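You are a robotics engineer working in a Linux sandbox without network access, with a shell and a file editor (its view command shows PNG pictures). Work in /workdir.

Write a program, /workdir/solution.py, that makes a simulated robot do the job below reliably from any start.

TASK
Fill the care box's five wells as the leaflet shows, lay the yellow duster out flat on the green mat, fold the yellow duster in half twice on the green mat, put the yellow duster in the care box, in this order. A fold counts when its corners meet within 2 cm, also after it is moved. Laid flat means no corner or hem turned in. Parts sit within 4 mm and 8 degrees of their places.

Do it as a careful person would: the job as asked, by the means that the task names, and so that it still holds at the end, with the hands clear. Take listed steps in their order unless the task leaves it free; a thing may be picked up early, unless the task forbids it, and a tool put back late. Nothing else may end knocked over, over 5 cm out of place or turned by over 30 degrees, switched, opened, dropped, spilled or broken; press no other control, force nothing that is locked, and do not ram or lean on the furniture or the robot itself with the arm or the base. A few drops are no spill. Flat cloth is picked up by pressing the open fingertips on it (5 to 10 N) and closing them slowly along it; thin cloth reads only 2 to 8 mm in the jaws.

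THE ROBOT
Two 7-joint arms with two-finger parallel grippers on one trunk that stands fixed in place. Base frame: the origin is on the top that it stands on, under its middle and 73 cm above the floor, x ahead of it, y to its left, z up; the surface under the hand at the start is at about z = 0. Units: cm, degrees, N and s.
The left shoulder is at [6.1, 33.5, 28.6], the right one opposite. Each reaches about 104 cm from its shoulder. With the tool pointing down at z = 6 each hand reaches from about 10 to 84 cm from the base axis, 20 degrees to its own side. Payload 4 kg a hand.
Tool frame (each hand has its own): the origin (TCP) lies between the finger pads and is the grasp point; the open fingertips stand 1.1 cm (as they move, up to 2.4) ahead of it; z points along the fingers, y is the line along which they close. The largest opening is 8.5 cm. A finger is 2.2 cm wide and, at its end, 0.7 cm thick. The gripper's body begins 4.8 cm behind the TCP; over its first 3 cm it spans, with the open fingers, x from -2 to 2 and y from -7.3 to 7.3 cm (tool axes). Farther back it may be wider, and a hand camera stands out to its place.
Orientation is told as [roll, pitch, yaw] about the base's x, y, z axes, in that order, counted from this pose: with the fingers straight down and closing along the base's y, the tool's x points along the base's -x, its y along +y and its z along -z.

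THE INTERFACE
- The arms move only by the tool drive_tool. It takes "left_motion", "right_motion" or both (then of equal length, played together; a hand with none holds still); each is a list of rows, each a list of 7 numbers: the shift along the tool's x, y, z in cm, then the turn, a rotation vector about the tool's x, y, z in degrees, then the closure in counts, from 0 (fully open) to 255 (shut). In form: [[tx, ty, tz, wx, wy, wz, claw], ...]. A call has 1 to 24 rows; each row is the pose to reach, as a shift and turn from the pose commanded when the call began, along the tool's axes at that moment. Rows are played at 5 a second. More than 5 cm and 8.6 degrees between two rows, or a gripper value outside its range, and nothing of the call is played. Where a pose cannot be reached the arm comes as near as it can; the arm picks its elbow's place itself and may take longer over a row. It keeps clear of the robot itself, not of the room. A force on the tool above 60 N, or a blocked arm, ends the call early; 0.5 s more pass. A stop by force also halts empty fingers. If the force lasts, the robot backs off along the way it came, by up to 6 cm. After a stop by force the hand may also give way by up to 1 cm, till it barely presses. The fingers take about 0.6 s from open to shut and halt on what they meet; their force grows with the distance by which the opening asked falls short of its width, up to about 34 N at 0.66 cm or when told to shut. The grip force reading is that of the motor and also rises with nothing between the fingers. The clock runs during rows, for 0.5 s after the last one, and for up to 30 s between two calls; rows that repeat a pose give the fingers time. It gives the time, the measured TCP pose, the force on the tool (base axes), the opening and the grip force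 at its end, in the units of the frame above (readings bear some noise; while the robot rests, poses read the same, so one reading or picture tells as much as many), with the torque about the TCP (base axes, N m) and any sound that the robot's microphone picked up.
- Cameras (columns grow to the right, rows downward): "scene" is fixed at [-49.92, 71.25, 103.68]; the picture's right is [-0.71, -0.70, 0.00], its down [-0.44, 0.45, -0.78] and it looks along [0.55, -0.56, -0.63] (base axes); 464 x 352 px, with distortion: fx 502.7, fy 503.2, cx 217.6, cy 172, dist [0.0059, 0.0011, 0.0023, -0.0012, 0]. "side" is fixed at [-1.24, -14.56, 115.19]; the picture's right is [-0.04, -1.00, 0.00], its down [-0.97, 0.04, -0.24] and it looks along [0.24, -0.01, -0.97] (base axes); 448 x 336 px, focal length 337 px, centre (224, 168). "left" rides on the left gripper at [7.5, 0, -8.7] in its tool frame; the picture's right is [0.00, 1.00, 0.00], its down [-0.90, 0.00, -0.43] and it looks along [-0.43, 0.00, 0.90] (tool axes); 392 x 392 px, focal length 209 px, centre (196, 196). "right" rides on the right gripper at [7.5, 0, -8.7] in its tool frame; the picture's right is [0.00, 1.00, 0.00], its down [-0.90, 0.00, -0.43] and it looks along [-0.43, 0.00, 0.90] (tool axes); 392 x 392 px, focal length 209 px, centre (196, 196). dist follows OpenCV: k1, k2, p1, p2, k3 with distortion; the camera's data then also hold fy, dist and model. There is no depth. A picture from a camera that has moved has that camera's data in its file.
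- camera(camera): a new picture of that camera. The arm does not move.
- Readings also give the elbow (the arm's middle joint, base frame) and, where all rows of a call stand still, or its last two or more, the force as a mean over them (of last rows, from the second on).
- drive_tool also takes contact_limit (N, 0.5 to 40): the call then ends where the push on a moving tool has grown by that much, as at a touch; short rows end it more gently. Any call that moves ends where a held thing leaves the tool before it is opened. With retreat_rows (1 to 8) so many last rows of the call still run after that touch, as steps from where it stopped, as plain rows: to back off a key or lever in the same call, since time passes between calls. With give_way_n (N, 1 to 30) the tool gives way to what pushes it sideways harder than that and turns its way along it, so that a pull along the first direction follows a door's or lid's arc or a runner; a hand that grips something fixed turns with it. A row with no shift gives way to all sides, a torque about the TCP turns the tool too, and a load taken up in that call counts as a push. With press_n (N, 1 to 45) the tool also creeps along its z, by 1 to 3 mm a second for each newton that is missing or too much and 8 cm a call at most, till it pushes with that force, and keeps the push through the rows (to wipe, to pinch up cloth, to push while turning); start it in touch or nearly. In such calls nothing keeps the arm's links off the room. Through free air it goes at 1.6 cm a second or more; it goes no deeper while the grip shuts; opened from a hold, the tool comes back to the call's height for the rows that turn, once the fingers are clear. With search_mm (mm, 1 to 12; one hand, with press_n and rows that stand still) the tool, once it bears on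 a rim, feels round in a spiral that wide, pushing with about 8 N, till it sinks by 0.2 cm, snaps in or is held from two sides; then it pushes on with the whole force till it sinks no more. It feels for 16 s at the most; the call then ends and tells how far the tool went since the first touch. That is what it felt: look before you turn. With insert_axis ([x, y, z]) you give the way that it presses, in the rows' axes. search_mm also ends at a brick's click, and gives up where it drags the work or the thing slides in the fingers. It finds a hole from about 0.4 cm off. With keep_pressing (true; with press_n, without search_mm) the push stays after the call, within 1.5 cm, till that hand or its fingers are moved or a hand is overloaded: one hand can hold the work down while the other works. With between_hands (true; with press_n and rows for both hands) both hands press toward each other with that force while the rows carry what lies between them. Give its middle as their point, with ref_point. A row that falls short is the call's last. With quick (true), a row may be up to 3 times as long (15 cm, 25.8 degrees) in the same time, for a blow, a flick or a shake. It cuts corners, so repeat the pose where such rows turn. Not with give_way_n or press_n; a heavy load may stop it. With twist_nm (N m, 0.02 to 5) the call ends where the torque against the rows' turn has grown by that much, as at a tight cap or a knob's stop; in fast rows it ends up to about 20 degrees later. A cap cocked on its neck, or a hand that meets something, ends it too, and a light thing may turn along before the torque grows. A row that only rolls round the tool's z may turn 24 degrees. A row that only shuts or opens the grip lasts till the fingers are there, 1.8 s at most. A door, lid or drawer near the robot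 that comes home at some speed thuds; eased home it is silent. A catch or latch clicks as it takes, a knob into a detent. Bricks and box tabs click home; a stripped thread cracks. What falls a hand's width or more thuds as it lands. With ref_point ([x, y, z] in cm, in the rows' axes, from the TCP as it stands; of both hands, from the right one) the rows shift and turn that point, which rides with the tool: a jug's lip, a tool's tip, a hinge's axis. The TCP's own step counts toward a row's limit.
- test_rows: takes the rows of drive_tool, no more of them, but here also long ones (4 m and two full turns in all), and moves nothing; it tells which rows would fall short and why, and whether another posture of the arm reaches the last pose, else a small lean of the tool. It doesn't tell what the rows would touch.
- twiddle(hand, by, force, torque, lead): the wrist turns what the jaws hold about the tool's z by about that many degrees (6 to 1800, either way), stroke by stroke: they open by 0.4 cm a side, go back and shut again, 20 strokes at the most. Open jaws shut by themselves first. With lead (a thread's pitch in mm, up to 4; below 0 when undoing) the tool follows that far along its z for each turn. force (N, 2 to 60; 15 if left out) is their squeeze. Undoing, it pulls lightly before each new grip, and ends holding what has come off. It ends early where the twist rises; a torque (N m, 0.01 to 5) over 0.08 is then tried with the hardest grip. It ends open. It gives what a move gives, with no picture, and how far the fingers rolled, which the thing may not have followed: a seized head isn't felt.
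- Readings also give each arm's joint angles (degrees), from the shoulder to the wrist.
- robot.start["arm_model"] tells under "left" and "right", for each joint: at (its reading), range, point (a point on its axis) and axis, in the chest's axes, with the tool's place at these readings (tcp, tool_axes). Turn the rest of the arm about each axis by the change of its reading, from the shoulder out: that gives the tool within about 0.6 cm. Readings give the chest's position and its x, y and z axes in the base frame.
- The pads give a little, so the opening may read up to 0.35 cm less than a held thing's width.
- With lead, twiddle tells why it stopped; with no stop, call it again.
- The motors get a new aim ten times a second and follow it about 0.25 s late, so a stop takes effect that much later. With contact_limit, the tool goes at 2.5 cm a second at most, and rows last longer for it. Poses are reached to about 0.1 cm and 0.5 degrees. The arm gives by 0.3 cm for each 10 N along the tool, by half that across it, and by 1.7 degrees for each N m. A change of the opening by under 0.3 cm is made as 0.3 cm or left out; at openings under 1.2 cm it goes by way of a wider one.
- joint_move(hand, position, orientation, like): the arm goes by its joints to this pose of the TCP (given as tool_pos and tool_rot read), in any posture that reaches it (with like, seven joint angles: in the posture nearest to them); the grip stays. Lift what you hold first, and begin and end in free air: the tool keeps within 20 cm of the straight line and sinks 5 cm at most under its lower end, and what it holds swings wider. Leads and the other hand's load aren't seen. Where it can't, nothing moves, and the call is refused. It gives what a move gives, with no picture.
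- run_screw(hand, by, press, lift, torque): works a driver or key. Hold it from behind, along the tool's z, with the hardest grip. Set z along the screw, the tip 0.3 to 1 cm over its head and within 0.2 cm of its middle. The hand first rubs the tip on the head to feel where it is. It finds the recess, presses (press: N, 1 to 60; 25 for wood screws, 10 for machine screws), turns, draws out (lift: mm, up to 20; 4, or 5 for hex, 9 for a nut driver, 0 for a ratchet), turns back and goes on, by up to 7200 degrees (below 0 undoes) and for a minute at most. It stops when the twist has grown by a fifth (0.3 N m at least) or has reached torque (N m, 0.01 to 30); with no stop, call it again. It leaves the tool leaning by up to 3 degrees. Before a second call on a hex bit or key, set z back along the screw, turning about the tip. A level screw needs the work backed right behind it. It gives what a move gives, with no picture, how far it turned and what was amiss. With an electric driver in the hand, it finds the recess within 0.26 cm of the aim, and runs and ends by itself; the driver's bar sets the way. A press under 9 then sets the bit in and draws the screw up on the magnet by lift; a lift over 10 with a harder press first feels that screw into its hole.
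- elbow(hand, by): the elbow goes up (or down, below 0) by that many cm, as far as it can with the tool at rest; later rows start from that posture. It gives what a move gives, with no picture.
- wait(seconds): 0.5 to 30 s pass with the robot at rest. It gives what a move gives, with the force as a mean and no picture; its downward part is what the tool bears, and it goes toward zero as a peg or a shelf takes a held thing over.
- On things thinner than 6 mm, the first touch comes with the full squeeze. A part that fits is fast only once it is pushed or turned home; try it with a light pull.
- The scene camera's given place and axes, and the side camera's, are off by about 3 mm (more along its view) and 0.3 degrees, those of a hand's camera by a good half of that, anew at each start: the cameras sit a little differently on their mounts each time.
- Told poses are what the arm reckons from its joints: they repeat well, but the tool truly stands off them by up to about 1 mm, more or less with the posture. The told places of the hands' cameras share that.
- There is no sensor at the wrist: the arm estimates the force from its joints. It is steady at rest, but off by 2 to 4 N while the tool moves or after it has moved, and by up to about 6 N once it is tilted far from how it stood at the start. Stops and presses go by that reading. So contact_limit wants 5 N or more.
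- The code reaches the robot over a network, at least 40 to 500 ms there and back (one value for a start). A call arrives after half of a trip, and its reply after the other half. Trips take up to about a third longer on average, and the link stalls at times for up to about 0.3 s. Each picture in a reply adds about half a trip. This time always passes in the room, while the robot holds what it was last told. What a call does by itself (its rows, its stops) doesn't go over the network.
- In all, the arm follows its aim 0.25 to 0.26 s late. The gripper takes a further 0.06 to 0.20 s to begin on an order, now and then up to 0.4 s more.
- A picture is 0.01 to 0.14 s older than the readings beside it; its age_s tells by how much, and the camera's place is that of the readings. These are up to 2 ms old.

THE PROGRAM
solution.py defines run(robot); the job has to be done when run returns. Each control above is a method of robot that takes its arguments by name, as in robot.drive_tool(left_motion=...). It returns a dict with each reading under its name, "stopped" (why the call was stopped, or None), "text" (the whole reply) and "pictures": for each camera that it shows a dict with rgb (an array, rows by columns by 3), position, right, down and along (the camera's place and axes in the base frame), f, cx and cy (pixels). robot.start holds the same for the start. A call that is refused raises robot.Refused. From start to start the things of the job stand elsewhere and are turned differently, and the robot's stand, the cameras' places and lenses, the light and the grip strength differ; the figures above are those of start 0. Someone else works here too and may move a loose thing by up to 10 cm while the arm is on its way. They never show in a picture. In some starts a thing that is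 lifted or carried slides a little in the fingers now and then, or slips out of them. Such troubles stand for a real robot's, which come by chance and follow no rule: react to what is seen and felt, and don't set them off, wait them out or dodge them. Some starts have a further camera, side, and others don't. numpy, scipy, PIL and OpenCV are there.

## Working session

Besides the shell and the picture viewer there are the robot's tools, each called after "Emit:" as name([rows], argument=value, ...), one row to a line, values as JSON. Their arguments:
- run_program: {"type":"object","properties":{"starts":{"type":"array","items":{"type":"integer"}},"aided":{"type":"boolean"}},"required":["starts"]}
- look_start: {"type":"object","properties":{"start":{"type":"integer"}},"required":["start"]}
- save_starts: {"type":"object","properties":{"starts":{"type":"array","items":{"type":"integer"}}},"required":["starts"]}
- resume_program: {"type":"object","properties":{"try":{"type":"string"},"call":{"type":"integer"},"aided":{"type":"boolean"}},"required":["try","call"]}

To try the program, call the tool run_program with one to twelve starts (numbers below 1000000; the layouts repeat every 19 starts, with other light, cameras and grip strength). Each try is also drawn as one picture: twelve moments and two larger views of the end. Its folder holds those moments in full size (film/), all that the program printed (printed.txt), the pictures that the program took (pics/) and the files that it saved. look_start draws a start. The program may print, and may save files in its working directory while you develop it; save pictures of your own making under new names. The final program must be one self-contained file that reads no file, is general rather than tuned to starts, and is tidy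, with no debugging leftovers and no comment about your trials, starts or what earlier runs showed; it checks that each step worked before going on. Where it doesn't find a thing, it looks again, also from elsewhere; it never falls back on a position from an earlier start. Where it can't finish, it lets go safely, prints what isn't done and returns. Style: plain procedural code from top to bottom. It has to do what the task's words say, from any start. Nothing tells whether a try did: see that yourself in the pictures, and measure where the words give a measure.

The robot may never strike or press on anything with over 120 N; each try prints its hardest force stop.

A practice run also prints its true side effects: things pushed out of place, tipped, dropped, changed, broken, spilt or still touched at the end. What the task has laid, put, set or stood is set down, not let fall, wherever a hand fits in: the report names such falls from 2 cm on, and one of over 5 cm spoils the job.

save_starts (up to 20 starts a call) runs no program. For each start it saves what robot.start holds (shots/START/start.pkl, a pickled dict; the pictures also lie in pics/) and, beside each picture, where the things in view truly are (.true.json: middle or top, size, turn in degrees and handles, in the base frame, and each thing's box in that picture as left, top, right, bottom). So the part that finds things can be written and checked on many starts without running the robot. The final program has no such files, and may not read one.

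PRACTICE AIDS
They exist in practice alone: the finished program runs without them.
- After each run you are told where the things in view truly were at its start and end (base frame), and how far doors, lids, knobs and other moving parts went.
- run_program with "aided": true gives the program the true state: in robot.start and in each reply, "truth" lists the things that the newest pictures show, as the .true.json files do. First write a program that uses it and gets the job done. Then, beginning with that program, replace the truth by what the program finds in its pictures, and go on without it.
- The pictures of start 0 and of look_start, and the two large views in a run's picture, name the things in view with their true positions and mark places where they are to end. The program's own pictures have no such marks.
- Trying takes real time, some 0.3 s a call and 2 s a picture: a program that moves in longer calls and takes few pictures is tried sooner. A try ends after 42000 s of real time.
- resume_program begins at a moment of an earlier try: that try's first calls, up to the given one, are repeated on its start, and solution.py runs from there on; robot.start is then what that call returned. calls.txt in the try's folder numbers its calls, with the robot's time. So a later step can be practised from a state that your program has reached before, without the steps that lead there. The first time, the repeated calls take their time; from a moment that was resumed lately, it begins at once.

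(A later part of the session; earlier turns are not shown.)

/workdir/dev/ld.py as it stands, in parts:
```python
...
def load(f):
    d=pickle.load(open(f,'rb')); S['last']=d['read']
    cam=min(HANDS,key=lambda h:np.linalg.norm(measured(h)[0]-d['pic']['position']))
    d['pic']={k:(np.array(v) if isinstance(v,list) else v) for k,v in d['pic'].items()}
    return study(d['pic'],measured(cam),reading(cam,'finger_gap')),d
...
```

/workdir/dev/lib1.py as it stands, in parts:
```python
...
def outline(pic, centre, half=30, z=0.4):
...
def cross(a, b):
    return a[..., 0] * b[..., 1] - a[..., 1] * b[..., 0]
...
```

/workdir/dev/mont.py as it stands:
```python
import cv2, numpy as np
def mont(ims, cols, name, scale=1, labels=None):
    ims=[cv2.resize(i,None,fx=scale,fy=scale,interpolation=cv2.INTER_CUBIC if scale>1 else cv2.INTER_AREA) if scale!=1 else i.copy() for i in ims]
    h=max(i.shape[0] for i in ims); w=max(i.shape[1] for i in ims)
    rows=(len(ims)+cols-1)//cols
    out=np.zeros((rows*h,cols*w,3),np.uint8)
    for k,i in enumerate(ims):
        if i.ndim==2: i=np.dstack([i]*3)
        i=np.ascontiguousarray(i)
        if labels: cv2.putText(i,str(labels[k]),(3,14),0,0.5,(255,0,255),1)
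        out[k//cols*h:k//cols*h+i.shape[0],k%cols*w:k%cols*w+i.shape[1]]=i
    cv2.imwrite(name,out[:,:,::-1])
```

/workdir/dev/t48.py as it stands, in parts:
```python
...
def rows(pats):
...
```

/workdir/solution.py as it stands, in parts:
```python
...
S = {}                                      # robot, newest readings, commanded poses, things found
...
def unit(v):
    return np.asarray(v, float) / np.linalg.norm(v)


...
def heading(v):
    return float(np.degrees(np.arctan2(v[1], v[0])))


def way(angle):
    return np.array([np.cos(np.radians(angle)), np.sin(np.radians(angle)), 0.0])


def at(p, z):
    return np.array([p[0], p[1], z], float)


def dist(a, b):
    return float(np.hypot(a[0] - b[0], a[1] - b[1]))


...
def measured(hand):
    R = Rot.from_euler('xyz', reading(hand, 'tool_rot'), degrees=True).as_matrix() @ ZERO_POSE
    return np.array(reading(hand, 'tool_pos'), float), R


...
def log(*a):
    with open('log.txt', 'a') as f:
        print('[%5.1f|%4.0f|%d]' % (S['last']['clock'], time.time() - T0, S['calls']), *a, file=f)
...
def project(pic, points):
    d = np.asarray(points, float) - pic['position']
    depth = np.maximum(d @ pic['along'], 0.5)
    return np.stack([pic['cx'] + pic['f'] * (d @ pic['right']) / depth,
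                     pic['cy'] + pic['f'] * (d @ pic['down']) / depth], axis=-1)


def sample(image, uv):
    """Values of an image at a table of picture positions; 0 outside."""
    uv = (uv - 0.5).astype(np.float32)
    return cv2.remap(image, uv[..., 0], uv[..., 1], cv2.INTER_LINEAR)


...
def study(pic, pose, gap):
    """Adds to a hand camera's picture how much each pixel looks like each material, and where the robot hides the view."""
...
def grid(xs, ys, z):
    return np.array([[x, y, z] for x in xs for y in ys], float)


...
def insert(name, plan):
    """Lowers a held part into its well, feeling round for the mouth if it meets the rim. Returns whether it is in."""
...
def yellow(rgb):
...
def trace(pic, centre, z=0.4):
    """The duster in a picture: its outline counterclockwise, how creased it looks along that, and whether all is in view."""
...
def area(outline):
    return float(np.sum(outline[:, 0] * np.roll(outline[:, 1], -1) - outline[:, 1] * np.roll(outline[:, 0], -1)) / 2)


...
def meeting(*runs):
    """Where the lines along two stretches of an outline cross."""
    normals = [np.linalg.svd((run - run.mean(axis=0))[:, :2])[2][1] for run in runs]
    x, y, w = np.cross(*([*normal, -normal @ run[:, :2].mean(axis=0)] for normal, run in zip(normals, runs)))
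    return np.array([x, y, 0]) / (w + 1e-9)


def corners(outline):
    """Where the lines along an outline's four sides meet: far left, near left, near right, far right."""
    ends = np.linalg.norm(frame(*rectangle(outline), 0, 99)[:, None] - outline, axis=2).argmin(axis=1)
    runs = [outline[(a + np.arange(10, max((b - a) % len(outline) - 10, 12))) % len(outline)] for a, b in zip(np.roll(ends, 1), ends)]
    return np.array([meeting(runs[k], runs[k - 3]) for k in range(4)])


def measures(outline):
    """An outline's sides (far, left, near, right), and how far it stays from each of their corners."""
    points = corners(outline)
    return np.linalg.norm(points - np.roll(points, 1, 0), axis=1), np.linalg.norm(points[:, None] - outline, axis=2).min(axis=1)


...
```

```bash
cd /workdir; cat dev/t51.py | head -n 30; python3 dev/t51.py 051+056+066 | cut -c1-420
```

```text
import sys,glob,re,ast,numpy as np
# per own corner: cut (outline) and z along the spreading
for pat in sys.argv[1].split('+'):
  for d in sorted(glob.glob('runs/'+pat+'*'),key=lambda d:int(d.split('start')[1])):
    out=[]; C=None; t0=0
    for l in open(d+'/log.txt'):
        m=re.search(r'\] (\w+) duster (\[\[.*\]\])',l)
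        if m: C=np.array(ast.literal_eval(m.group(2))); tag=m.group(1)
        m=re.search(r'LAY span (\S+) to (\d+)',l)
        if m: out.append('L'+m.group(2))
        if 'UNROLL' in l: out.append('U')
        if 'SLIDE' in l: out.append('SL')
        if 'RESULT flat' in l: out.append('FLAT@'+l.split('|')[1].strip()+'\n     ')
        m=re.search(r'\] area (\d+) sides, cuts \[(.*?)\] \[(.*?)\]',l)
        if m and C is not None and tag in('op','smooth'):
            a=int(m.group(1)); cuts=list(map(float,m.group(3).split()))
            if a<860: out.append(str(a)); continue
            c=C.mean(axis=0); o=[int(np.argmax((C-c)[:,:2]@v)) for v in ([1,1],[-1,1],[-1,-1],[1,-1])]
            bad=['%s%d:%.1f/z%.1f'%('FL NL NR FR'.split()[k],o[k],cuts[k],C[o[k],2]) for k in range(4) if cuts[k]>=1.0]
            out.append(('s' if tag=='smooth' else '')+str(a)+('('+' '.join(bad)+')' if bad else ''))
    print(pat,d.split('start')[1],' '.join(out))
051 93 606 L180 748 L180 948 s963 SL s965 FLAT@1107
      355 L180 454 L0 940 s964 FLAT@3333
     
051 94 401 L180 634 L180 890 L0 951 s976 SL s977 FLAT@1358
      268 311 L0 363 L180 335 L0 505 L180 735 L0 834 L180 946 s961
051 95 491 L180 858 L180 945 s996 FLAT@1121
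      279 282 L0 312 L180 651 L0 897(NL3:2.0/z2.3) L180 965(NL3:1.1/z2.0 FR1:1.0/z0.7) s978(NL3:1.0/z1.6) U s984(NL3:1.1/z1.8) s991 FLAT@3875
     
051 96 520 L180 684 L180 863(FL3:2.6/z0.3) L180 940(NL3:1.7/z0.3) s975 FLAT@1365
      212 L0 328 L180 804 L180 954 s972 SL s951 FLAT@3925
      L180 503 L0 687 L180 881(FR0:2.2/z0.7) L180 935(FR1:1.6/z0.3) s967(FR1:1.5/z0.3) U s968(FR1:1.4/z0.3) s963(FR1:1.4/z0.3) U s973(FR1:1.4/z0.3) s973(FR1:1.5/z0.3)
051 97 383 L0 384 L180 700 L180 875 L0 916(NL3:1.0/z2.2) s980 FLAT@1372
      309 L0 348 L180 430 L0 583 L180 881(FR0:1.2/z1.1) L0 859 L180 947(FL3:1.7/z2.4) s967(FL3:1.5/z2.4) U s970(FL3:1.8/z1.3) s975(FL3:1.1/z1.7) U s981(FL3:1.3/z1.4) s984(FL3:1.0/z1.9) L0 952(NL3:1.0/z2.0 FR1:1.8/z0.9) s977(FR1:1.3/z1.2) U s980(FR1:1.5/z0.7) s983 FLAT@5544
     
051 98 328 L180 417 L0 844 L180 920(NR3:1.0/z0.3) s968 FLAT@1221
      392 L0 375 L180 469 L0 418 L0 638 L180 887(FL1:2.0/z0.3) L0 804 L180 948(NR0:1.1/z0.3) s971(NL3:1.3/z0.3) U s968(NL3:1.5/z0.3) s978(NL3:1.4/z0.3) U s975(NL3:1.5/z0.3) s972(NL3:1.4/z0.3)
051 99 379 L0 601 L180 934 s986 SL s987 FLAT@1099
      252 129 L0 247 L180 307 L0 307 318 L180 585 L0 925(FL1:1.3/z0.3 NR3:2.0/z2.6 FR0:1.7/z0.3) s987(NR3:1.2/z2.4) U s986(NR3:1.2/z2.4) s977(NR3:1.2/z2.4) U s976(NR3:1.6/z1.7) s989(NR3:1.6/z2.0)
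051 100 420 L180 790 L180 881(FR3:2.4/z0.8) L180 941(NR1:1.2/z0.3 FR0:1.1/z1.0) s968(NR1:2.7/z0.3) U s970(NR1:3.1/z0.3) s982(NR1:3.2/z0.3) U s978(NR1:3.2/z0.3) s972(NR1:3.1/z0.3) L180 941(NL3:1.6/z0.3 FR1:2.4/z0.5) s964(NL3:1.0/z0.3 FR1:2.1/z0.3) U s979(NL3:1.0/z0.3 FR1:2.1/z0.3) s985(FR1:2.0/z0.3) U s995(FR1:1.9/z0.3) s994(FR1:2.2/z0.3) L180 962(FL1:2.1/z0.3) s1000(FL1:1.1/z1.3) SL s988(FL1:1.2/z1.2) s996 SL s987 FL
     
051 101 315 L180 379 L0 435 L0 826 L180 935(NR0:1.3/z0.3 FR3:1.4/z3.4) s969(FR3:1.0/z3.4) U s967 FLAT@2141
      268 270 L180 420 L0 849 L180 937(NR3:1.5/z0.3) s976 FLAT@4789
      L180 457
051 102 366 L180 790 L180 949 s958 FLAT@952
      236 257 L180 378 L0 563 L180 899(FR1:1.6/z2.2) L180 925(FL1:1.6/z2.2) s973 FLAT@3667
     
051 103 337 L180 359 L0 944(FL0:1.2/z0.4 NL3:1.1/z0.3) s956(FL0:1.0/z0.3) U s955(FL0:1.1/z0.3) s968 SL s978 FLAT@1264
      244 394 L0 416 L180 454 L0 507 L180 570 L180 626 L0 970 s983 SL s984 FLAT@5083
     
051 104 378 L180 708 L0 914 s976 SL s983 FLAT@1132
      302 L0 475 L180 796 L0 963(FR3:1.1/z0.3) s988 SL s987 FLAT@3782
     
056 105 482 L180 510 L0 952(FL1:1.0/z0.6 NR3:1.8/z0.3) s976(NR3:1.6/z0.3) U s972(NR3:1.5/z0.3) s980(NR3:1.6/z0.3) U s976(NR3:1.6/z0.3) s985(NR3:1.4/z0.3)
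056 106 419 L180 577 L0 731 L180 937(NL3:2.9/z0.3 FR1:1.7/z1.6) s983(NL3:2.4/z0.3) U s981(NL3:2.6/z0.3) s973(NL3:2.4/z0.3) U s973(NL3:2.4/z0.3) s977(NL3:2.3/z0.3)
056 107 410 L180 568 L0 880(FL1:1.5/z0.3) L180 931(NR3:1.1/z0.5) s992 SL s988 FLAT@1968
     
056 108 364 L180 540 L180 940 s966 SL s961 FLAT@1471
     
056 109 390 L0 945 s975 FLAT@862
     
056 110 486 L180 738 L0 943 s964 SL s966 FLAT@1434
     
056 111 279 L180 414 L0 813
056 112 313 L180 444 L0 904(FL0:1.1/z0.8 NL3:1.5/z2.1 NR2:1.0/z0.3 FR1:1.4/z1.4) L180 915(FR1:1.6/z1.5) s962(FR1:1.1/z1.5) U s975(FR1:1.3/z1.4) s971(FR1:1.0/z1.5) U s971(FR1:1.2/z1.3) s976(FR1:1.2/z1.3)
056 113 371 L0 604 L0 840 L180 933(FR2:1.2/z0.3) s972 FLAT@1826
     
056 114 491 L180 611 L180 884(FL3:1.8/z0.3 NR1:4.3/z1.5 FR0:1.2/z0.3) L0 912(NR1:1.5/z0.3) s966(NR1:1.2/z0.3) U s967(NR1:1.2/z0.3) s979(NR1:1.3/z0.3) U s980(NR1:1.2/z0.3) s974(NR1:1.3/z0.3)
056 115 474 L180 685 L180 923 s967 FLAT@1278
     
056 116 375 L0 349 L180 952(FL1:1.2/z1.6) s970 FLAT@1301
     
066 106 408 L180 647 L0 895(FL1:2.2/z0.3 NR3:2.0/z0.3) L180 944 s999 FLAT@2046
      L180 490
066 107 399 L180 406 L0 611 L180 876(FL3:3.1/z0.3) L0 956 s992 SL s985 FLAT@2612
     
066 108 396 L180 653 L180 940 s962 FLAT@1763
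      258
066 112 388 L0 647 L180 778 L0 833 L180 931(NL0:1.0/z0.3 NR3:4.1/z1.0) L180 943(NL1:1.2/z0.3 FR3:2.9/z0.9) s953(NL1:1.0/z0.3 NR0:1.1/z0.3 FR3:2.9/z0.9) U s959(NR0:1.0/z0.3) FLAT@3051
     
066 114 382 L180 639 L180 955(FL3:1.5/z0.3) s980(FL3:1.6/z0.3) U s975 FLAT@2053
     
066 115 451 L0 653 L180 946(FR3:2.5/z0.3) s952(FR3:2.6/z0.3) U s932(FR3:1.4/z0.3) U s936(FR3:1.0/z0.3) s976 FLAT@2137
     
066 117 331 L0 517 L180 585 L180 935(FL0:1.2/z0.9 FR3:1.2/z2.1) s977(NR2:1.0/z0.3) FLAT@1930
      L180 472 L0 464
066 118 375 L180 460 L0 410 L0 779 L0 804
066 119 308 L0 384 L180 882(FL1:3.4/z0.3 FR2:1.0/z0.3) L0 971 s984(NR0:1.1/z0.3) U s958 s994(NR0:1.0/z0.1) SL s974 FLAT@2602
     
066 120 347 L180 433 L0 746 L0 940(FL3:1.2/z1.4) s962(FL3:1.0/z0.7 NR1:1.0/z0.3 FR2:1.1/z0.3) U s972 FLAT@2592
     
066 121 349 L180 449 L0 662 L180 903(FL2:1.0/z0.3 NL1:1.6/z0.6 NR0:1.5/z0.3) L0 946(NL1:1.2/z0.9) s983 FLAT@2700
     
066 122 321 L180 327 L0 446 L180 905(FR2:1.1/z0.3) s972(NL0:1.0/z0.3 FR2:1.1/z0.3) U s935 s970(NR3:1.2/z0.3) U s968 SL s970 FLAT@2690
     
```

```bash
cd /workdir; cat > dev/t61.py <<'E'
import sys,glob,re,ast,pickle,numpy as np,cv2
sys.path.insert(0,'.'); sys.path.insert(0,'dev')
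import solution as s
from mont import mont
np.set_printoptions(precision=1,suppress=True,linewidth=220,sign=' ',floatmode='fixed')
ims=[];lab=[];rows=[]
for dd in sorted(d for p in sys.argv[1].split('+') for d in glob.glob('runs/'+p+'*')):
  fs=sorted(glob.glob(dd+'/p*.pkl'),key=lambda f:int(f.split('/p')[-1].split('_')[0]))
  for f,g in zip(fs,fs[1:]):
    if not(f.endswith('ridge_r.pkl') and g.endswith('laid_r.pkl')): continue
    d=pickle.load(open(f,'rb')); s.S['last']=d['read']; p,R=s.measured('right'); pic=s.study(d['pic'],(p,R),0.4)
    tip=p+s.TIP*R[:,2]; back=-s.way(s.heading(R[:,0])); aside=np.cross(s.UP,back)
    steps=np.arange(-6,12,0.1); asides=np.arange(-16,16.01,0.1)
    P=s.at(tip,0.5)+steps[:,None,None]*back+asides[:,None]*aside
    uv=s.project(pic,P); c=s.sample(s.yellow(pic['rgb'].astype(np.float32))*pic['open'],uv)>0.5
    im=s.sample(pic['rgb'],uv); ims.append(im[::-1,::-1].copy())
    cols=np.flatnonzero(c[:100].sum(axis=0)>2); ends=asides[cols[[0,-1]]]
    hem=[steps[c[:,k].argmax()] for k in (cols[0]+20,120,200,cols[-1]-20)]
    clock=d['read']['clock']; res=None; sil=''; stow=''
    for l in open(dd+'/log.txt'):
        if float(l[1:].split('|')[0])>=clock-0.01:
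            m=re.search(r'\] area \d+ sides, cuts (.*)',l)
            if m and not sil: sil=m.group(1)
            m=re.search(r'RESULT fold2 .*, (\S+)\]',l)
            if m and res is None: res=float(m.group(1))
            m=re.search(r'RESULT stow .*, (\S+)\]',l)
            if m: stow=m.group(1)
            if m or 'RESULT flat' in l: break
    lab.append('%s %.1f %s'%(dd[5:].replace('_start',' '),res,stow))
    rows.append((res,'%-10s %4.1f %4s  diff %5.1f sum %4.1f hem %s gaps %.2f %.2f %s'%(dd[5:].replace('_start',' '),res,stow,ends.sum(),ends[1]-ends[0],np.array(hem),d['read']['left_finger_gap'],d['read']['right_finger_gap'],sil)))
o=np.argsort([r[0] for r in rows])
for k in o: print(rows[k][1])
mont([ims[k] for k in o],6,'v/a.png',1,labels=[lab[k] for k in o])
E
python3 dev/t61.py 044+045+046+047+051+056+061+066
```

```text
056 110     1.0  0.9  diff  -0.0 sum 20.0 hem [-2.3 -2.0 -2.3 -2.5] gaps 0.37 0.41 [16.  15.9 16.4 15.4] [0.8 0.3 0.4 0.1]
046 76      1.2  2.1  diff  -0.2 sum 23.8 hem [-2.8 -2.1 -2.0 -2.7] gaps 0.49 0.43 [16.  15.7 16.1 15.5] [0.2 0.5 0.2 0.1]
051 103     1.3  1.4  diff  -1.0 sum 19.4 hem [-2.4 -2.1 -2.0 -2.0] gaps 0.36 0.43 [16.1 15.3 16.5 16. ] [0.3 0.5 0.4 0.4]
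056 113     1.3  1.2  diff   0.4 sum 25.8 hem [-1.4 -1.2 -1.6 -2.6] gaps 0.47 0.47 [16.6 16.8 16.  15.7] [1.1 0.5 0.3 0. ]
046 72      1.4  1.7  diff  -0.7 sum 25.1 hem [-1.7 -1.7 -1.8 -1.6] gaps 0.61 0.47 [15.9 15.7 16.4 15.4] [0.5 0.3 0.4 0.1]
066 115     1.5  1.3  diff  -0.5 sum 23.9 hem [-1.5 -1.6 -1.9 -2.2] gaps 0.52 0.52 [16.  16.2 16.4 15.6] [0.8 0.2 0.4 0.1]
044 39      1.5  0.8  diff   0.4 sum 24.6 hem [-2.8 -2.2 -2.0 -2.3] gaps 0.40 0.44 [16.5 16.7 16.8 16.1] [0.9 1.  0.6 0.3]
046 71      1.5  1.3  diff   0.2 sum 27.0 hem [-1.6 -1.7 -1.4 -1.6] gaps 0.45 0.45 [16.7 15.7 16.9 15.9] [1.  0.7 0.5 0.1]
061 116     1.6       diff   0.2 sum 22.6 hem [-2.0 -2.1 -1.4 -1.5] gaps 0.33 0.47 [15.8 17.  17.2 15.2] [0.6 1.4 0.7 0. ]
056 109     1.6  1.1  diff   0.4 sum 23.0 hem [-2.4 -1.9 -1.7 -2.5] gaps 0.35 0.61 [16.3 16.2 16.3 15.5] [0.2 0.5 0.2 0.2]
045 65      1.7  1.5  diff  -1.0 sum 24.8 hem [-3.5 -2.4 -1.5 -1.1] gaps 0.53 0.47 [16.4 16.4 16.7 15.7] [0.6 0.5 0.3 0.2]
051 93      1.7  1.4  diff   0.9 sum 24.9 hem [-2.0 -1.6 -2.4 -1.6] gaps 0.51 0.48 [16.1 16.2 16.9 15.7] [0.3 0.8 0.5 0.3]
045 66      1.7  0.9  diff   0.1 sum 24.7 hem [-2.2 -1.7 -1.8 -1.8] gaps 0.53 0.49 [16.  15.6 15.9 15.6] [0.4 0.4 0.2 0.1]
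046 80      1.8  1.5  diff  -0.5 sum 22.9 hem [-0.4 -0.8 -0.8 -0.5] gaps 0.48 0.64 [15.9 16.4 16.2 15.4] [0.8 0.4 0.4 0.1]
045 64      1.8  1.0  diff  -0.0 sum 25.6 hem [-2.1 -1.6 -1.4 -2.2] gaps 0.40 0.45 [16.7 16.4 16.8 15.8] [0.4 0.8 0.3 0.3]
066 107     1.8       diff   0.2 sum 21.6 hem [-2.3 -2.0 -1.9 -2.2] gaps 0.53 0.40 [16.1 16.4 16.3 15. ] [0.7 0.7 0.3 0.1]
045 58      1.9  1.4  diff  -0.8 sum 24.6 hem [-2.0 -1.6 -1.4 -2.0] gaps 0.35 0.65 [16.1 15.9 16.6 15.9] [0.4 0.2 0.4 0. ]
044 48      2.0  1.3  diff  -0.2 sum 25.2 hem [-1.4 -1.6 -1.9 -2.1] gaps 0.45 0.48 [16.2 16.2 16.5 15.8] [0.2 0.5 0.2 0.2]
051 104     2.0  1.6  diff   0.6 sum 20.6 hem [-2.2 -2.4 -3.4 -2.5] gaps 0.36 0.40 [16.  15.9 16.8 16. ] [0.6 1.  0.7 0.3]
045 68      2.1  1.0  diff   1.5 sum 23.9 hem [-1.4 -1.6 -1.9 -0.3] gaps 0.47 0.39 [15.7 15.7 16.5 15.3] [0.4 0.6 0.3 0. ]
044 41      2.1  1.3  diff   0.1 sum 26.3 hem [-2.1 -1.8 -1.5 -1.3] gaps 0.56 0.59 [16.1 16.5 16.7 15.6] [1.  0.3 0.7 0.1]
051 98      2.1  1.0  diff   0.1 sum 20.9 hem [-1.9 -1.9 -2.2 -2.1] gaps 0.36 0.40 [16.3 16.4 16.9 15.4] [0.5 0.7 0.3 0.2]
045 67      2.1  1.4  diff  -0.4 sum 22.8 hem [-2.3 -1.7 -1.8 -2.4] gaps 0.36 0.60 [15.9 15.8 16.5 15.7] [0.3 0.3 0.4 0. ]
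044 44      2.1  1.3  diff   0.3 sum 26.7 hem [-2.2 -1.9 -1.8 -1.5] gaps 0.53 0.45 [16.3 15.8 16.1 16.1] [0.2 0.7 0.1 0.5]
056 108     2.3  2.3  diff  -1.4 sum 17.8 hem [-1.3 -2.0 -0.9  0.2] gaps 0.32 0.61 [16.1 16.8 16.3 15.2] [1.9 0.3 0.4 0.1]
045 59      2.3       diff  -0.7 sum 24.3 hem [-2.3 -1.5 -1.8 -1.8] gaps 0.52 0.48 [16.2 16.4 16.4 15.6] [1.2 0.2 0.7 0.1]
046 77      2.3  2.6  diff  -1.1 sum 22.5 hem [-3.7 -2.1 -1.9 -1.9] gaps 0.37 0.71 [16.1 15.9 17.  15.9] [0.4 1.  0.5 0.4]
051 104     2.3  2.3  diff  -0.2 sum 22.2 hem [-2.3 -2.5 -2.0 -1.7] gaps 0.32 0.40 [15.8 15.8 17.8 15.7] [0.1 1.3 0.5 0.3]
046 79      2.5  2.8  diff   2.2 sum 22.4 hem [ 0.2 -0.1 -1.0 -1.0] gaps 0.53 0.43 [15.8 16.4 17.6 15.5] [1.  0.6 0.7 0.1]
046 70      2.5  3.4  diff   0.6 sum 26.4 hem [-1.8 -1.7 -1.4 -1.0] gaps 0.56 0.59 [16.1 15.9 16.8 16.1] [0.5 1.6 0.5 0.3]
046 73      2.5  3.0  diff   0.6 sum 23.6 hem [-2.3 -1.7 -1.7 -1.8] gaps 0.53 0.49 [16.  15.5 16.4 15.5] [0.2 0.4 0.3 0.1]
046 74      2.7  2.9  diff  -0.0 sum 25.0 hem [-2.9 -2.1 -1.6 -1.9] gaps 0.55 0.48 [16.1 16.  17.  15.8] [0.2 0.8 0.2 0.2]
045 60      2.7       diff   0.4 sum 22.6 hem [-2.2 -1.8 -2.0 -2.3] gaps 0.48 0.41 [16.  15.  16.1 15.8] [0.5 0.6 0.4 0.1]
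051 101     2.8  3.2  diff  -0.1 sum 22.7 hem [-2.1 -1.8 -2.1 -2.7] gaps 0.32 0.48 [16.2 15.3 16.2 15.6] [0.3 1.1 0.5 0.6]
045 63      2.8  2.3  diff  -1.1 sum 25.3 hem [-2.2 -1.7 -1.6 -1.8] gaps 0.51 0.47 [16.3 15.7 16.5 15.8] [0.3 1.  0.2 0.3]
045 59      3.0       diff  -0.2 sum 23.4 hem [-2.9 -1.6 -1.3 -2.3] gaps 0.40 0.48 [16.1 16.2 16.5 15.3] [1.3 0.4 0.2 0.1]
044 45      3.4  5.4  diff  -1.1 sum 26.5 hem [-1.4 -1.8 -1.8 -2.1] gaps 0.45 0.39 [16.4 16.3 17.2 15.8] [1.  1.2 0.2 0.5]
056 116     3.7  2.3  diff   0.9 sum 24.3 hem [-2.1 -1.9 -2.1 -2.9] gaps 0.47 0.47 [16.1 16.6 16.4 15.5] [0.8 0.2 0.2 0.1]
051 97      3.8  2.1  diff  -0.8 sum 19.6 hem [-1.6 -1.5 -2.5 -2.3] gaps 0.37 0.55 [16.3 15.2 16.3 16.3] [0.2 0.8 0.9 0.3]
051 96      3.8  3.8  diff  -0.7 sum 22.9 hem [-2.2 -2.2 -2.7 -1.9] gaps 0.56 0.45 [15.7 16.6 17.4 15.2] [0.5 1.6 0.7 0.1]
046 69      3.8  3.2  diff   0.3 sum 24.7 hem [-1.5 -1.3 -1.6 -1.7] gaps 0.49 0.49 [16.7 16.1 16.5 15.1] [0.7 0.8 0.1 0.1]
066 121     3.8       diff  -1.8 sum 18.0 hem [-1.6 -1.2 -2.3 -2.4] gaps 0.32 0.43 [16.2 14.6 15.8 15.8] [0.7 0.1 0.9 0.3]
066 108     3.9       diff  -2.0 sum 22.8 hem [-2.4 -1.7 -0.6 -0.4] gaps 0.32 0.44 [16.8 15.1 17.9 15.8] [0.7 1.2 0.3 0.3]
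051 102     4.0  3.7  diff  -3.3 sum 21.9 hem [-2.0 -2.4 -2.7 -3.0] gaps 0.49 0.65 [16.4 16.5 18.5 16.2] [0.7 1.3 0.5 0. ]
051 97      4.0  4.0  diff  -0.7 sum 25.1 hem [-1.5 -1.9 -1.6 -0.4] gaps 0.44 0.39 [15.8 18.1 17.9 15.1] [0.5 2.3 0.4 0.7]
051 99      4.1  4.3  diff  -0.0 sum 28.2 hem [-1.1 -1.7 -1.7 -0.2] gaps 0.28 0.36 [15.7 14.5 17.3 15.8] [0.2 0.3 0.9 0.2]
051 95      4.2       diff  -1.9 sum 23.5 hem [-1.9 -1.6 -2.3 -2.4] gaps 0.29 0.40 [13.5 15.9 19.  16. ] [0.5 1.6 0.8 0.6]
045 61      4.3  1.2  diff  -0.6 sum 23.4 hem [-2.2 -1.8 -1.8 -1.8] gaps 0.37 0.51 [16.1 16.  16.  15.5] [0.3 0.2 0.1 0.1]
045 61      4.6       diff  -1.4 sum 25.4 hem [-1.6 -1.7 -2.0 -2.2] gaps 0.44 0.51 [16.5 18.3 16.2 14.9] [2.2 1.2 0.2 0.3]
051 100     5.0       diff  -2.4 sum 21.8 hem [-1.6 -1.6 -1.9 -1.3] gaps 0.32 0.51 [15.  16.1 18.6 15.9] [0.1 2.4 0.6 0.3]
051 95      5.1       diff   1.3 sum 25.7 hem [-1.5 -2.0 -2.4 -1.4] gaps 0.97 0.40 [16.1 18.4 18.1 15.7] [0.7 2.8 1.1 0.6]
045 57      5.2  0.7  diff  -0.7 sum 25.3 hem [-2.1 -1.6 -1.6 -1.8] gaps 0.51 0.51 [16.4 16.2 16.3 15.8] [0.5 0.6 0.3 0.2]
051 102     6.2       diff  -3.6 sum 23.2 hem [-0.9 -1.8 -3.1 -2.7] gaps 0.35 0.43 [15.4 14.5 18.8 17. ] [0.3 3.1 0.8 0.4]
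066 120     6.4       diff   0.7 sum 20.9 hem [-2.6 -1.7 -1.3 -0.8] gaps 0.32 0.40 [16.  16.9 16.2 13.8] [1.1 2.  0.3 0.3]
056 107     6.4       diff   1.8 sum 23.0 hem [ 1.9 -0.1 -3.0 -1.5] gaps 0.28 0.40 [14.6 16.6 18.1 19.7] [1.  1.1 1.4 3. ]
066 119     6.4       diff  -2.0 sum 18.6 hem [-0.7 -1.0 -1.4 -2.2] gaps 0.47 0.43 [16.7 15.3 16.2 16.3] [1.7 1.1 1.2 0.4]
051 94      7.0       diff  -3.3 sum 23.9 hem [-0.2 -1.7 -2.6 -2.3] gaps 0.35 0.40 [16.1 16.3 20.2 15.6] [1.  4.1 0.8 0.9]
066 114     7.1       diff   1.6 sum 24.2 hem [-2.5 -1.9 -0.9  0.7] gaps 0.32 0.49 [15.9 19.  17.4 15.5] [2.2 2.3 0.8 0.2]
045 68     10.2       diff   1.0 sum 23.6 hem [-1.8 -1.8 -1.6 -1.0] gaps 0.47 0.47 [18.9 14.8 17.7 15.8] [2.  2.5 0.8 1. ]
045 65     10.9       diff  -2.5 sum 25.3 hem [-1.9 -0.6 -1.9 -2.7] gaps 0.40 0.37 [18.1 21.6 15.  14.9] [2.1 3.  0.1 1.2]
044 40     11.1       diff  -1.2 sum 27.0 hem [-1.7 -1.9 -1.8 -1.8] gaps 0.53 1.12 [21.3 21.6 16.  14.7] [4.6 1.6 0.1 0.5]
044 38     12.8       diff   3.0 sum 27.4 hem [-3.7 -3.4 -1.1  0.4] gaps 0.29 0.36 [16.5 18.1 20.1 19.8] [1.4 3.5 4.4 0.5]
051 93     13.3       diff  -3.0 sum 28.2 hem [ 0.7 -1.3 -3.1 -3.3] gaps 0.26 0.64 [18.3 17.5 16.9 18.1] [3.6 1.6 1.6 0.8]
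044 47     14.5       diff  -0.9 sum 27.7 hem [-0.5 -1.5 -1.8 -1.8] gaps 0.26 0.26 [23.1 26.3 14.4 16.5] [7.7 0.1 0.2 0.8]
```

View /workdir/v/a.png

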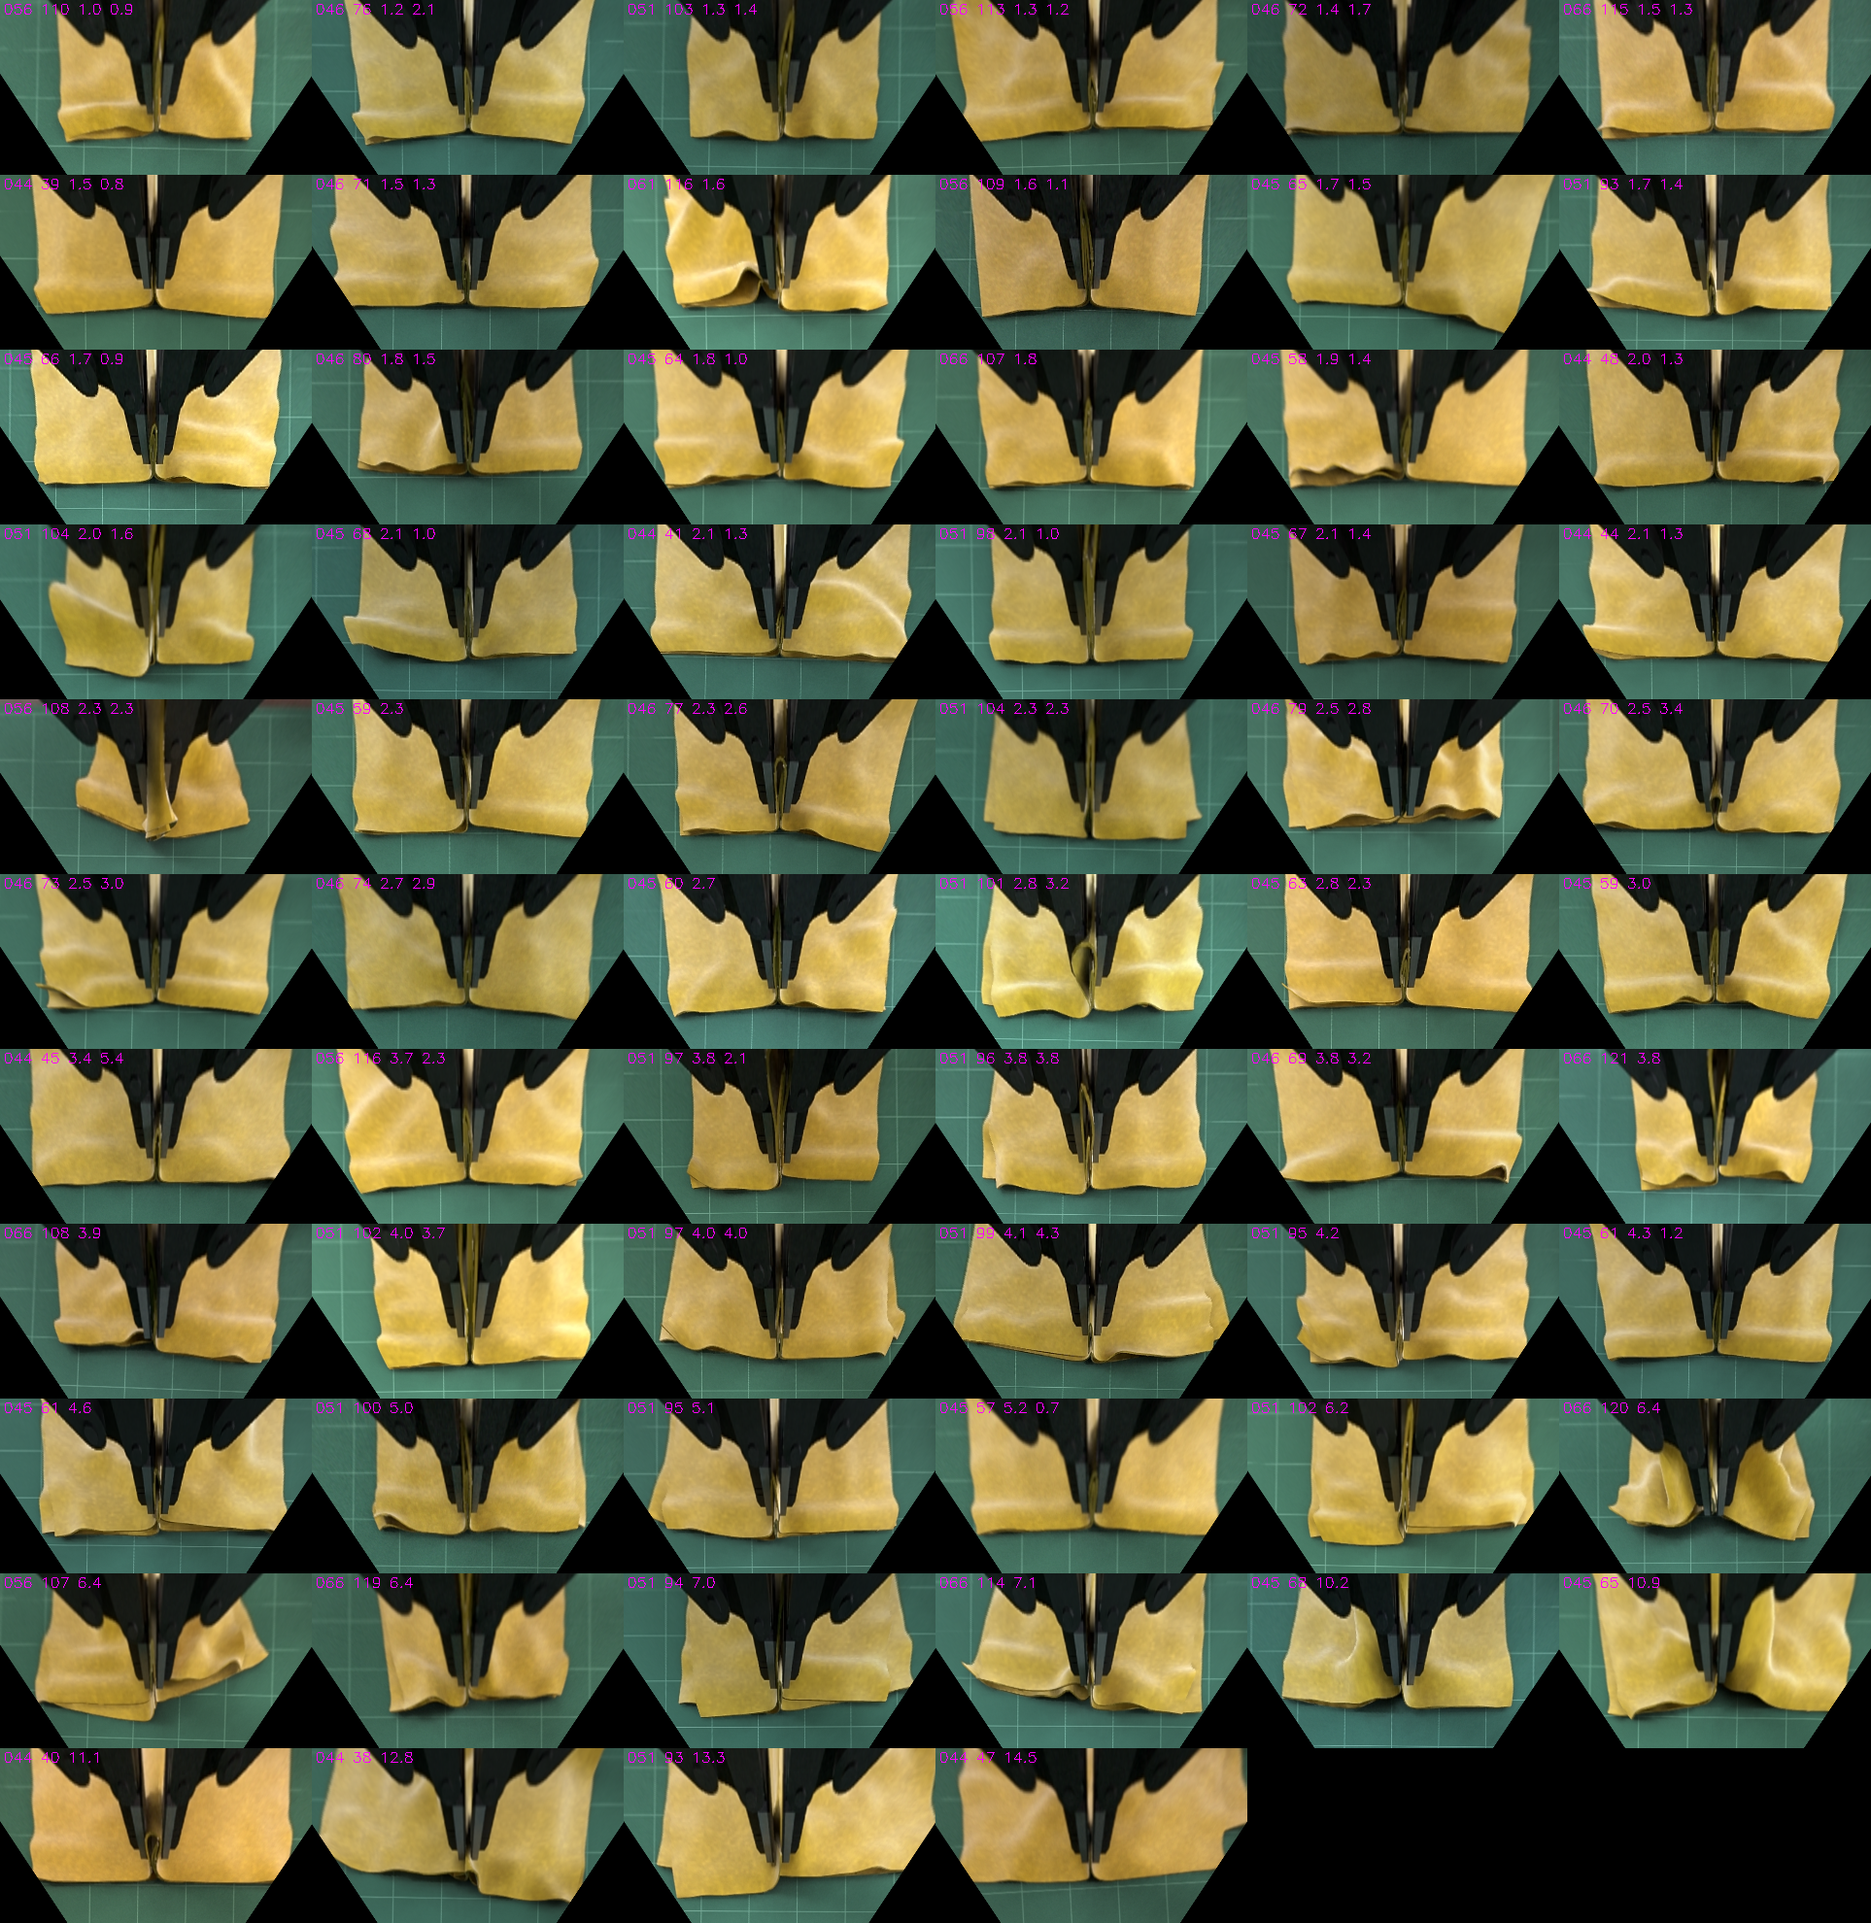

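```bash
cd /workdir; cat > dev/t62.py <<'E'
import sys,glob,re,ast,pickle,numpy as np,cv2
sys.path.insert(0,'.'); sys.path.insert(0,'dev')
import solution as s
from mont import mont
ims=[];lab=[]
for dd in sorted(d for p in sys.argv[1].split('+') for d in glob.glob('runs/'+p+'*')):
  for f in sorted(glob.glob(dd+'/p*_smooth.pkl')+glob.glob(dd+'/p*_fold1.pkl')):
    d=pickle.load(open(f,'rb')); s.S['last']=d['read']; pic=s.study(d['pic'],s.measured('left'),8.5)
    t=[t for t in d['truth'] if t['name']=='yellow duster'][0]; C=np.array(t['own_corners'])
    sh=s.trace(pic,C.mean(axis=0)+[6*('fold1' in f),0,0]); P=s.corners(sh['outline']); sides,cuts=s.measures(sh['outline'])
    for k in range(4):
        if not 0.85<cuts[k]<1.45: continue
        st=np.arange(-4,4,0.04); G=s.at(P[k],0.4)-st[:,None,None]*np.array([1,0,0])-st[:,None]*np.array([0,1,0])
        im=s.sample(pic['rgb'],s.project(pic,G)).copy()
        def px(p): return (int((P[k][1]-p[1]+4)/0.04),int((P[k][0]-p[0]+4)/0.04))
        for p in sh['outline']: cv2.circle(im,px(p),1,(255,0,0),-1)
        cv2.circle(im,px(P[k]),3,(255,255,255),1)
        near=[c for c in C if s.dist(c,P[k])<6]
        for c in near: cv2.circle(im,px(c),3,(0,0,255),-1)
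        ims.append(im); lab.append('%s %s %s %.1f z%s'%(dd[-3:],f.split('/p')[-1][:4],'FL NL NR FR'.split()[k],cuts[k],','.join('%.1f'%c[2] for c in near)))
mont(ims,8,'v/a.png',1,labels=lab)
E
python3 dev/t62.py 066
```

```text
(no output)
```

View /workdir/v/a.png

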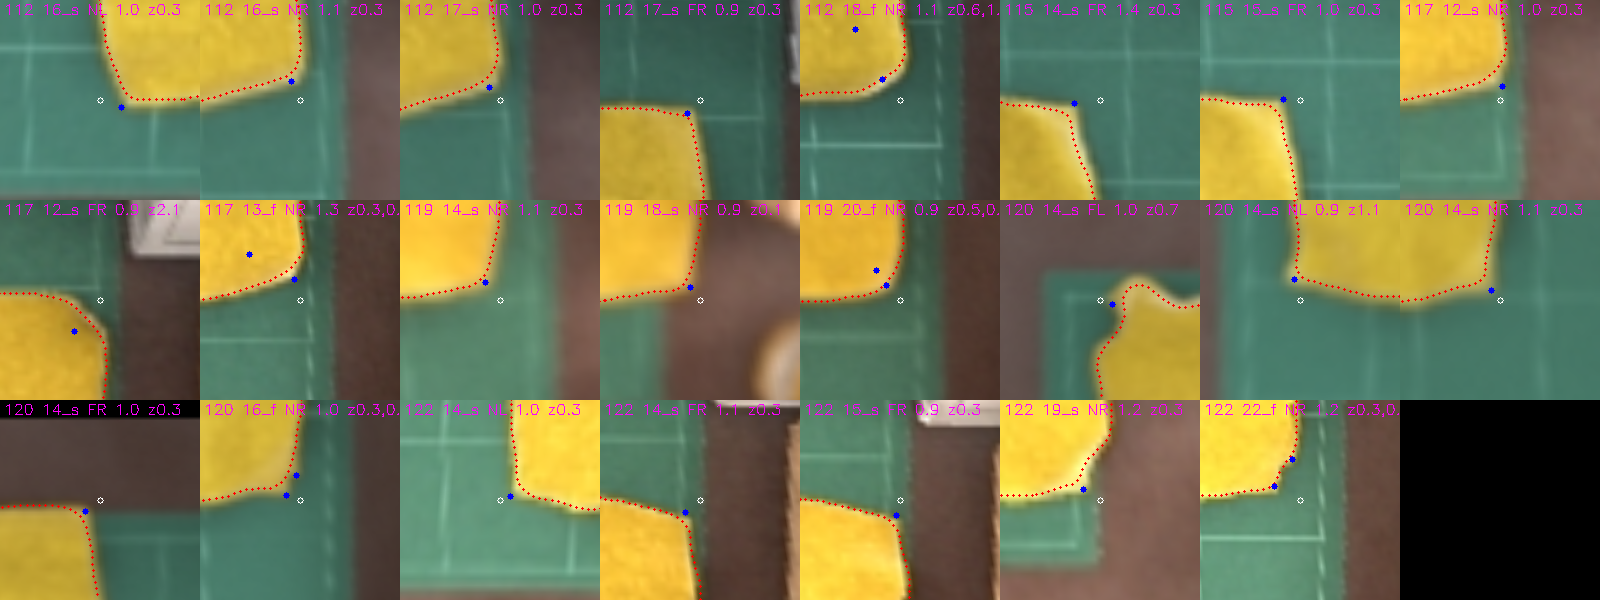

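```bash
cd /workdir; cat > dev/t63.py <<'E'
import sys,glob,re,ast,pickle,numpy as np,cv2
sys.path.insert(0,'.'); sys.path.insert(0,'dev')
import solution as s
R=[]
for dd in sorted(d for p in sys.argv[1].split('+') for d in glob.glob('runs/'+p+'*')):
  for f in sorted(glob.glob(dd+'/p*_smooth.pkl')+glob.glob(dd+'/p*_fold1.pkl')):
    d=pickle.load(open(f,'rb')); s.S['last']=d['read']
    t=[t for t in d['truth'] or [] if t['name']=='yellow duster']
    if not t: continue
    C=np.array(t[0]['own_corners'])
    pic=s.study(d['pic'],s.measured('left'),8.5)
    sh=s.trace(pic,s.at(C.mean(axis=0)+[6*('fold1' in f),0,0],0))
    if sh is None: continue
    R.append(dict(f=f,C=C,outline=sh['outline'],creases=sh['creases'],eye=np.array(pic['position'])))
pickle.dump(R,open('v/flat.pkl','wb')); print(len(R))
E
python3 dev/t63.py 044+045+046+047+051+056+066; cat > dev/t64.py <<'E'
import sys,pickle,numpy as np,cv2
sys.path.insert(0,'.'); sys.path.insert(0,'dev')
import solution as s
R=pickle.load(open('v/flat.pkl','rb')); X=[]
def local(outline,P,k,near,far,rounds=2):
    out=s.unit(P[k]-P.mean(axis=0)); point=outline[np.argmax(outline@out)]
    for _ in range(rounds):
        r=np.linalg.norm(outline-point,axis=1); b=outline[(r>near)&(r<far)]
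        hems=[b[e*np.cross(out,b-point)[:,2]>0] for e in (1,-1)]
        if min(map(len,hems))<4: return 9
        point=s.meeting(*hems)
    return np.linalg.norm(outline-point,axis=1).min()
def bulk(outline,P,k,depth):
    out=s.unit(P[k]-P.mean(axis=0)); h=outline@out; top=outline[h>h.max()-depth]
    return np.ptp(np.cross(out,top)[:,2])
for r in R:
    if 'fold1' in r['f']: continue
    o=r['outline']; P=s.corners(o); sides,cuts=s.measures(o)
    if s.area(o)<900: continue
    for k in range(4):
        c=r['C'][np.argmin([s.dist(c,P[k]) for c in r['C']])]
        seen=r['eye']+(c-r['eye'])*(r['eye'][2]-0.4)/(r['eye'][2]-c[2])
        inside=cv2.pointPolygonTest(o[:,:2].astype(np.float32),(float(seen[0]),float(seen[1])),True)
        out=s.unit(P[k]-P.mean(axis=0)); back=(o@out).max()-seen@out
        X.append(dict(f=r['f'],k=k,z=c[2],inside=inside,back=back,short=s.dist(c,P[k]),cut=cuts[k],l1=local(o,P,k,1.2,3.5),l2=local(o,P,k,1.7,4.5),l3=local(o,P,k,2.2,6.4),b5=bulk(o,P,k,0.5),b8=bulk(o,P,k,0.8),b12=bulk(o,P,k,1.2),cr=r['creases'][np.argmax(o@out)]))
pickle.dump(X,open('v/X.pkl','wb'))
bad=np.array([x['inside']>0.35 for x in X]); good=np.array([x['inside']<0.05 for x in X]); print(len(X),bad.sum(),good.sum())
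for n in ('cut','l1','l2','l3','b5','b8','b12','cr'):
    v=np.array([x[n] for x in X]); print(n,'good pct',np.percentile(v[good],[50,90,97,99]).round(2),'bad pct',np.percentile(v[bad],[2,5,10,25,50]).round(2),'miss at 3%% %.2f'%np.mean(v[bad]<np.percentile(v[good],97)))
import matplotlib; matplotlib.use('Agg'); import matplotlib.pyplot as plt
fig,ax=plt.subplots(2,3,figsize=(16,10))
for a,n in zip(ax.flat,('cut','l1','l2','l3','b8','cr')):
    a.scatter([x[n] for x in X],[x['inside'] for x in X],c=[x['z'] for x in X],s=8,cmap='jet',vmax=2.5); a.set_title(n); a.grid(); a.set_ylim(-0.8,2.5)
    if n[0] in 'cl' and n!='cr': a.set_xlim(0,3)
fig.tight_layout(); fig.savefig('v/a.png',dpi=90)
E
python3 dev/t64.py
```

```text
526
1456 151 1264
cut good pct [0.37 0.75 1.08 1.36] bad pct [0.23 0.52 1.07 1.37 1.67] miss at 3% 0.11
l1 good pct [0.41 0.59 0.68 0.74] bad pct [0.08 0.1  0.13 0.18 0.29] miss at 3% 0.92
l2 good pct [0.44 0.65 0.81 0.95] bad pct [0.14 0.15 0.17 0.26 0.53] miss at 3% 0.62
l3 good pct [0.43 0.75 1.01 1.15] bad pct [0.1  0.14 0.23 0.46 1.1 ] miss at 3% 0.46
b5 good pct [1.53 1.95 2.32 2.82] bad pct [1.68 1.76 2.31 3.52 4.02] miss at 3% 0.11
b8 good pct [2.23 2.57 3.11 3.76] bad pct [2.04 2.35 3.35 4.16 4.7 ] miss at 3% 0.09
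b12 good pct [2.96 3.5  4.04 4.66] bad pct [2.72 3.06 4.22 4.92 5.61] miss at 3% 0.09
cr good pct [0.03 0.05 0.06 0.09] bad pct [0.02 0.02 0.02 0.02 0.03] miss at 3% 0.95Traceback (most recent call last):
  File "/workdir/dev/t64.py", line 30, in <module>
    import matplotlib; matplotlib.use('Agg'); import matplotlib.pyplot as plt
    ^^^^^^^^^^^^^^^^^
ModuleNotFoundError: No module named 'matplotlib'
```

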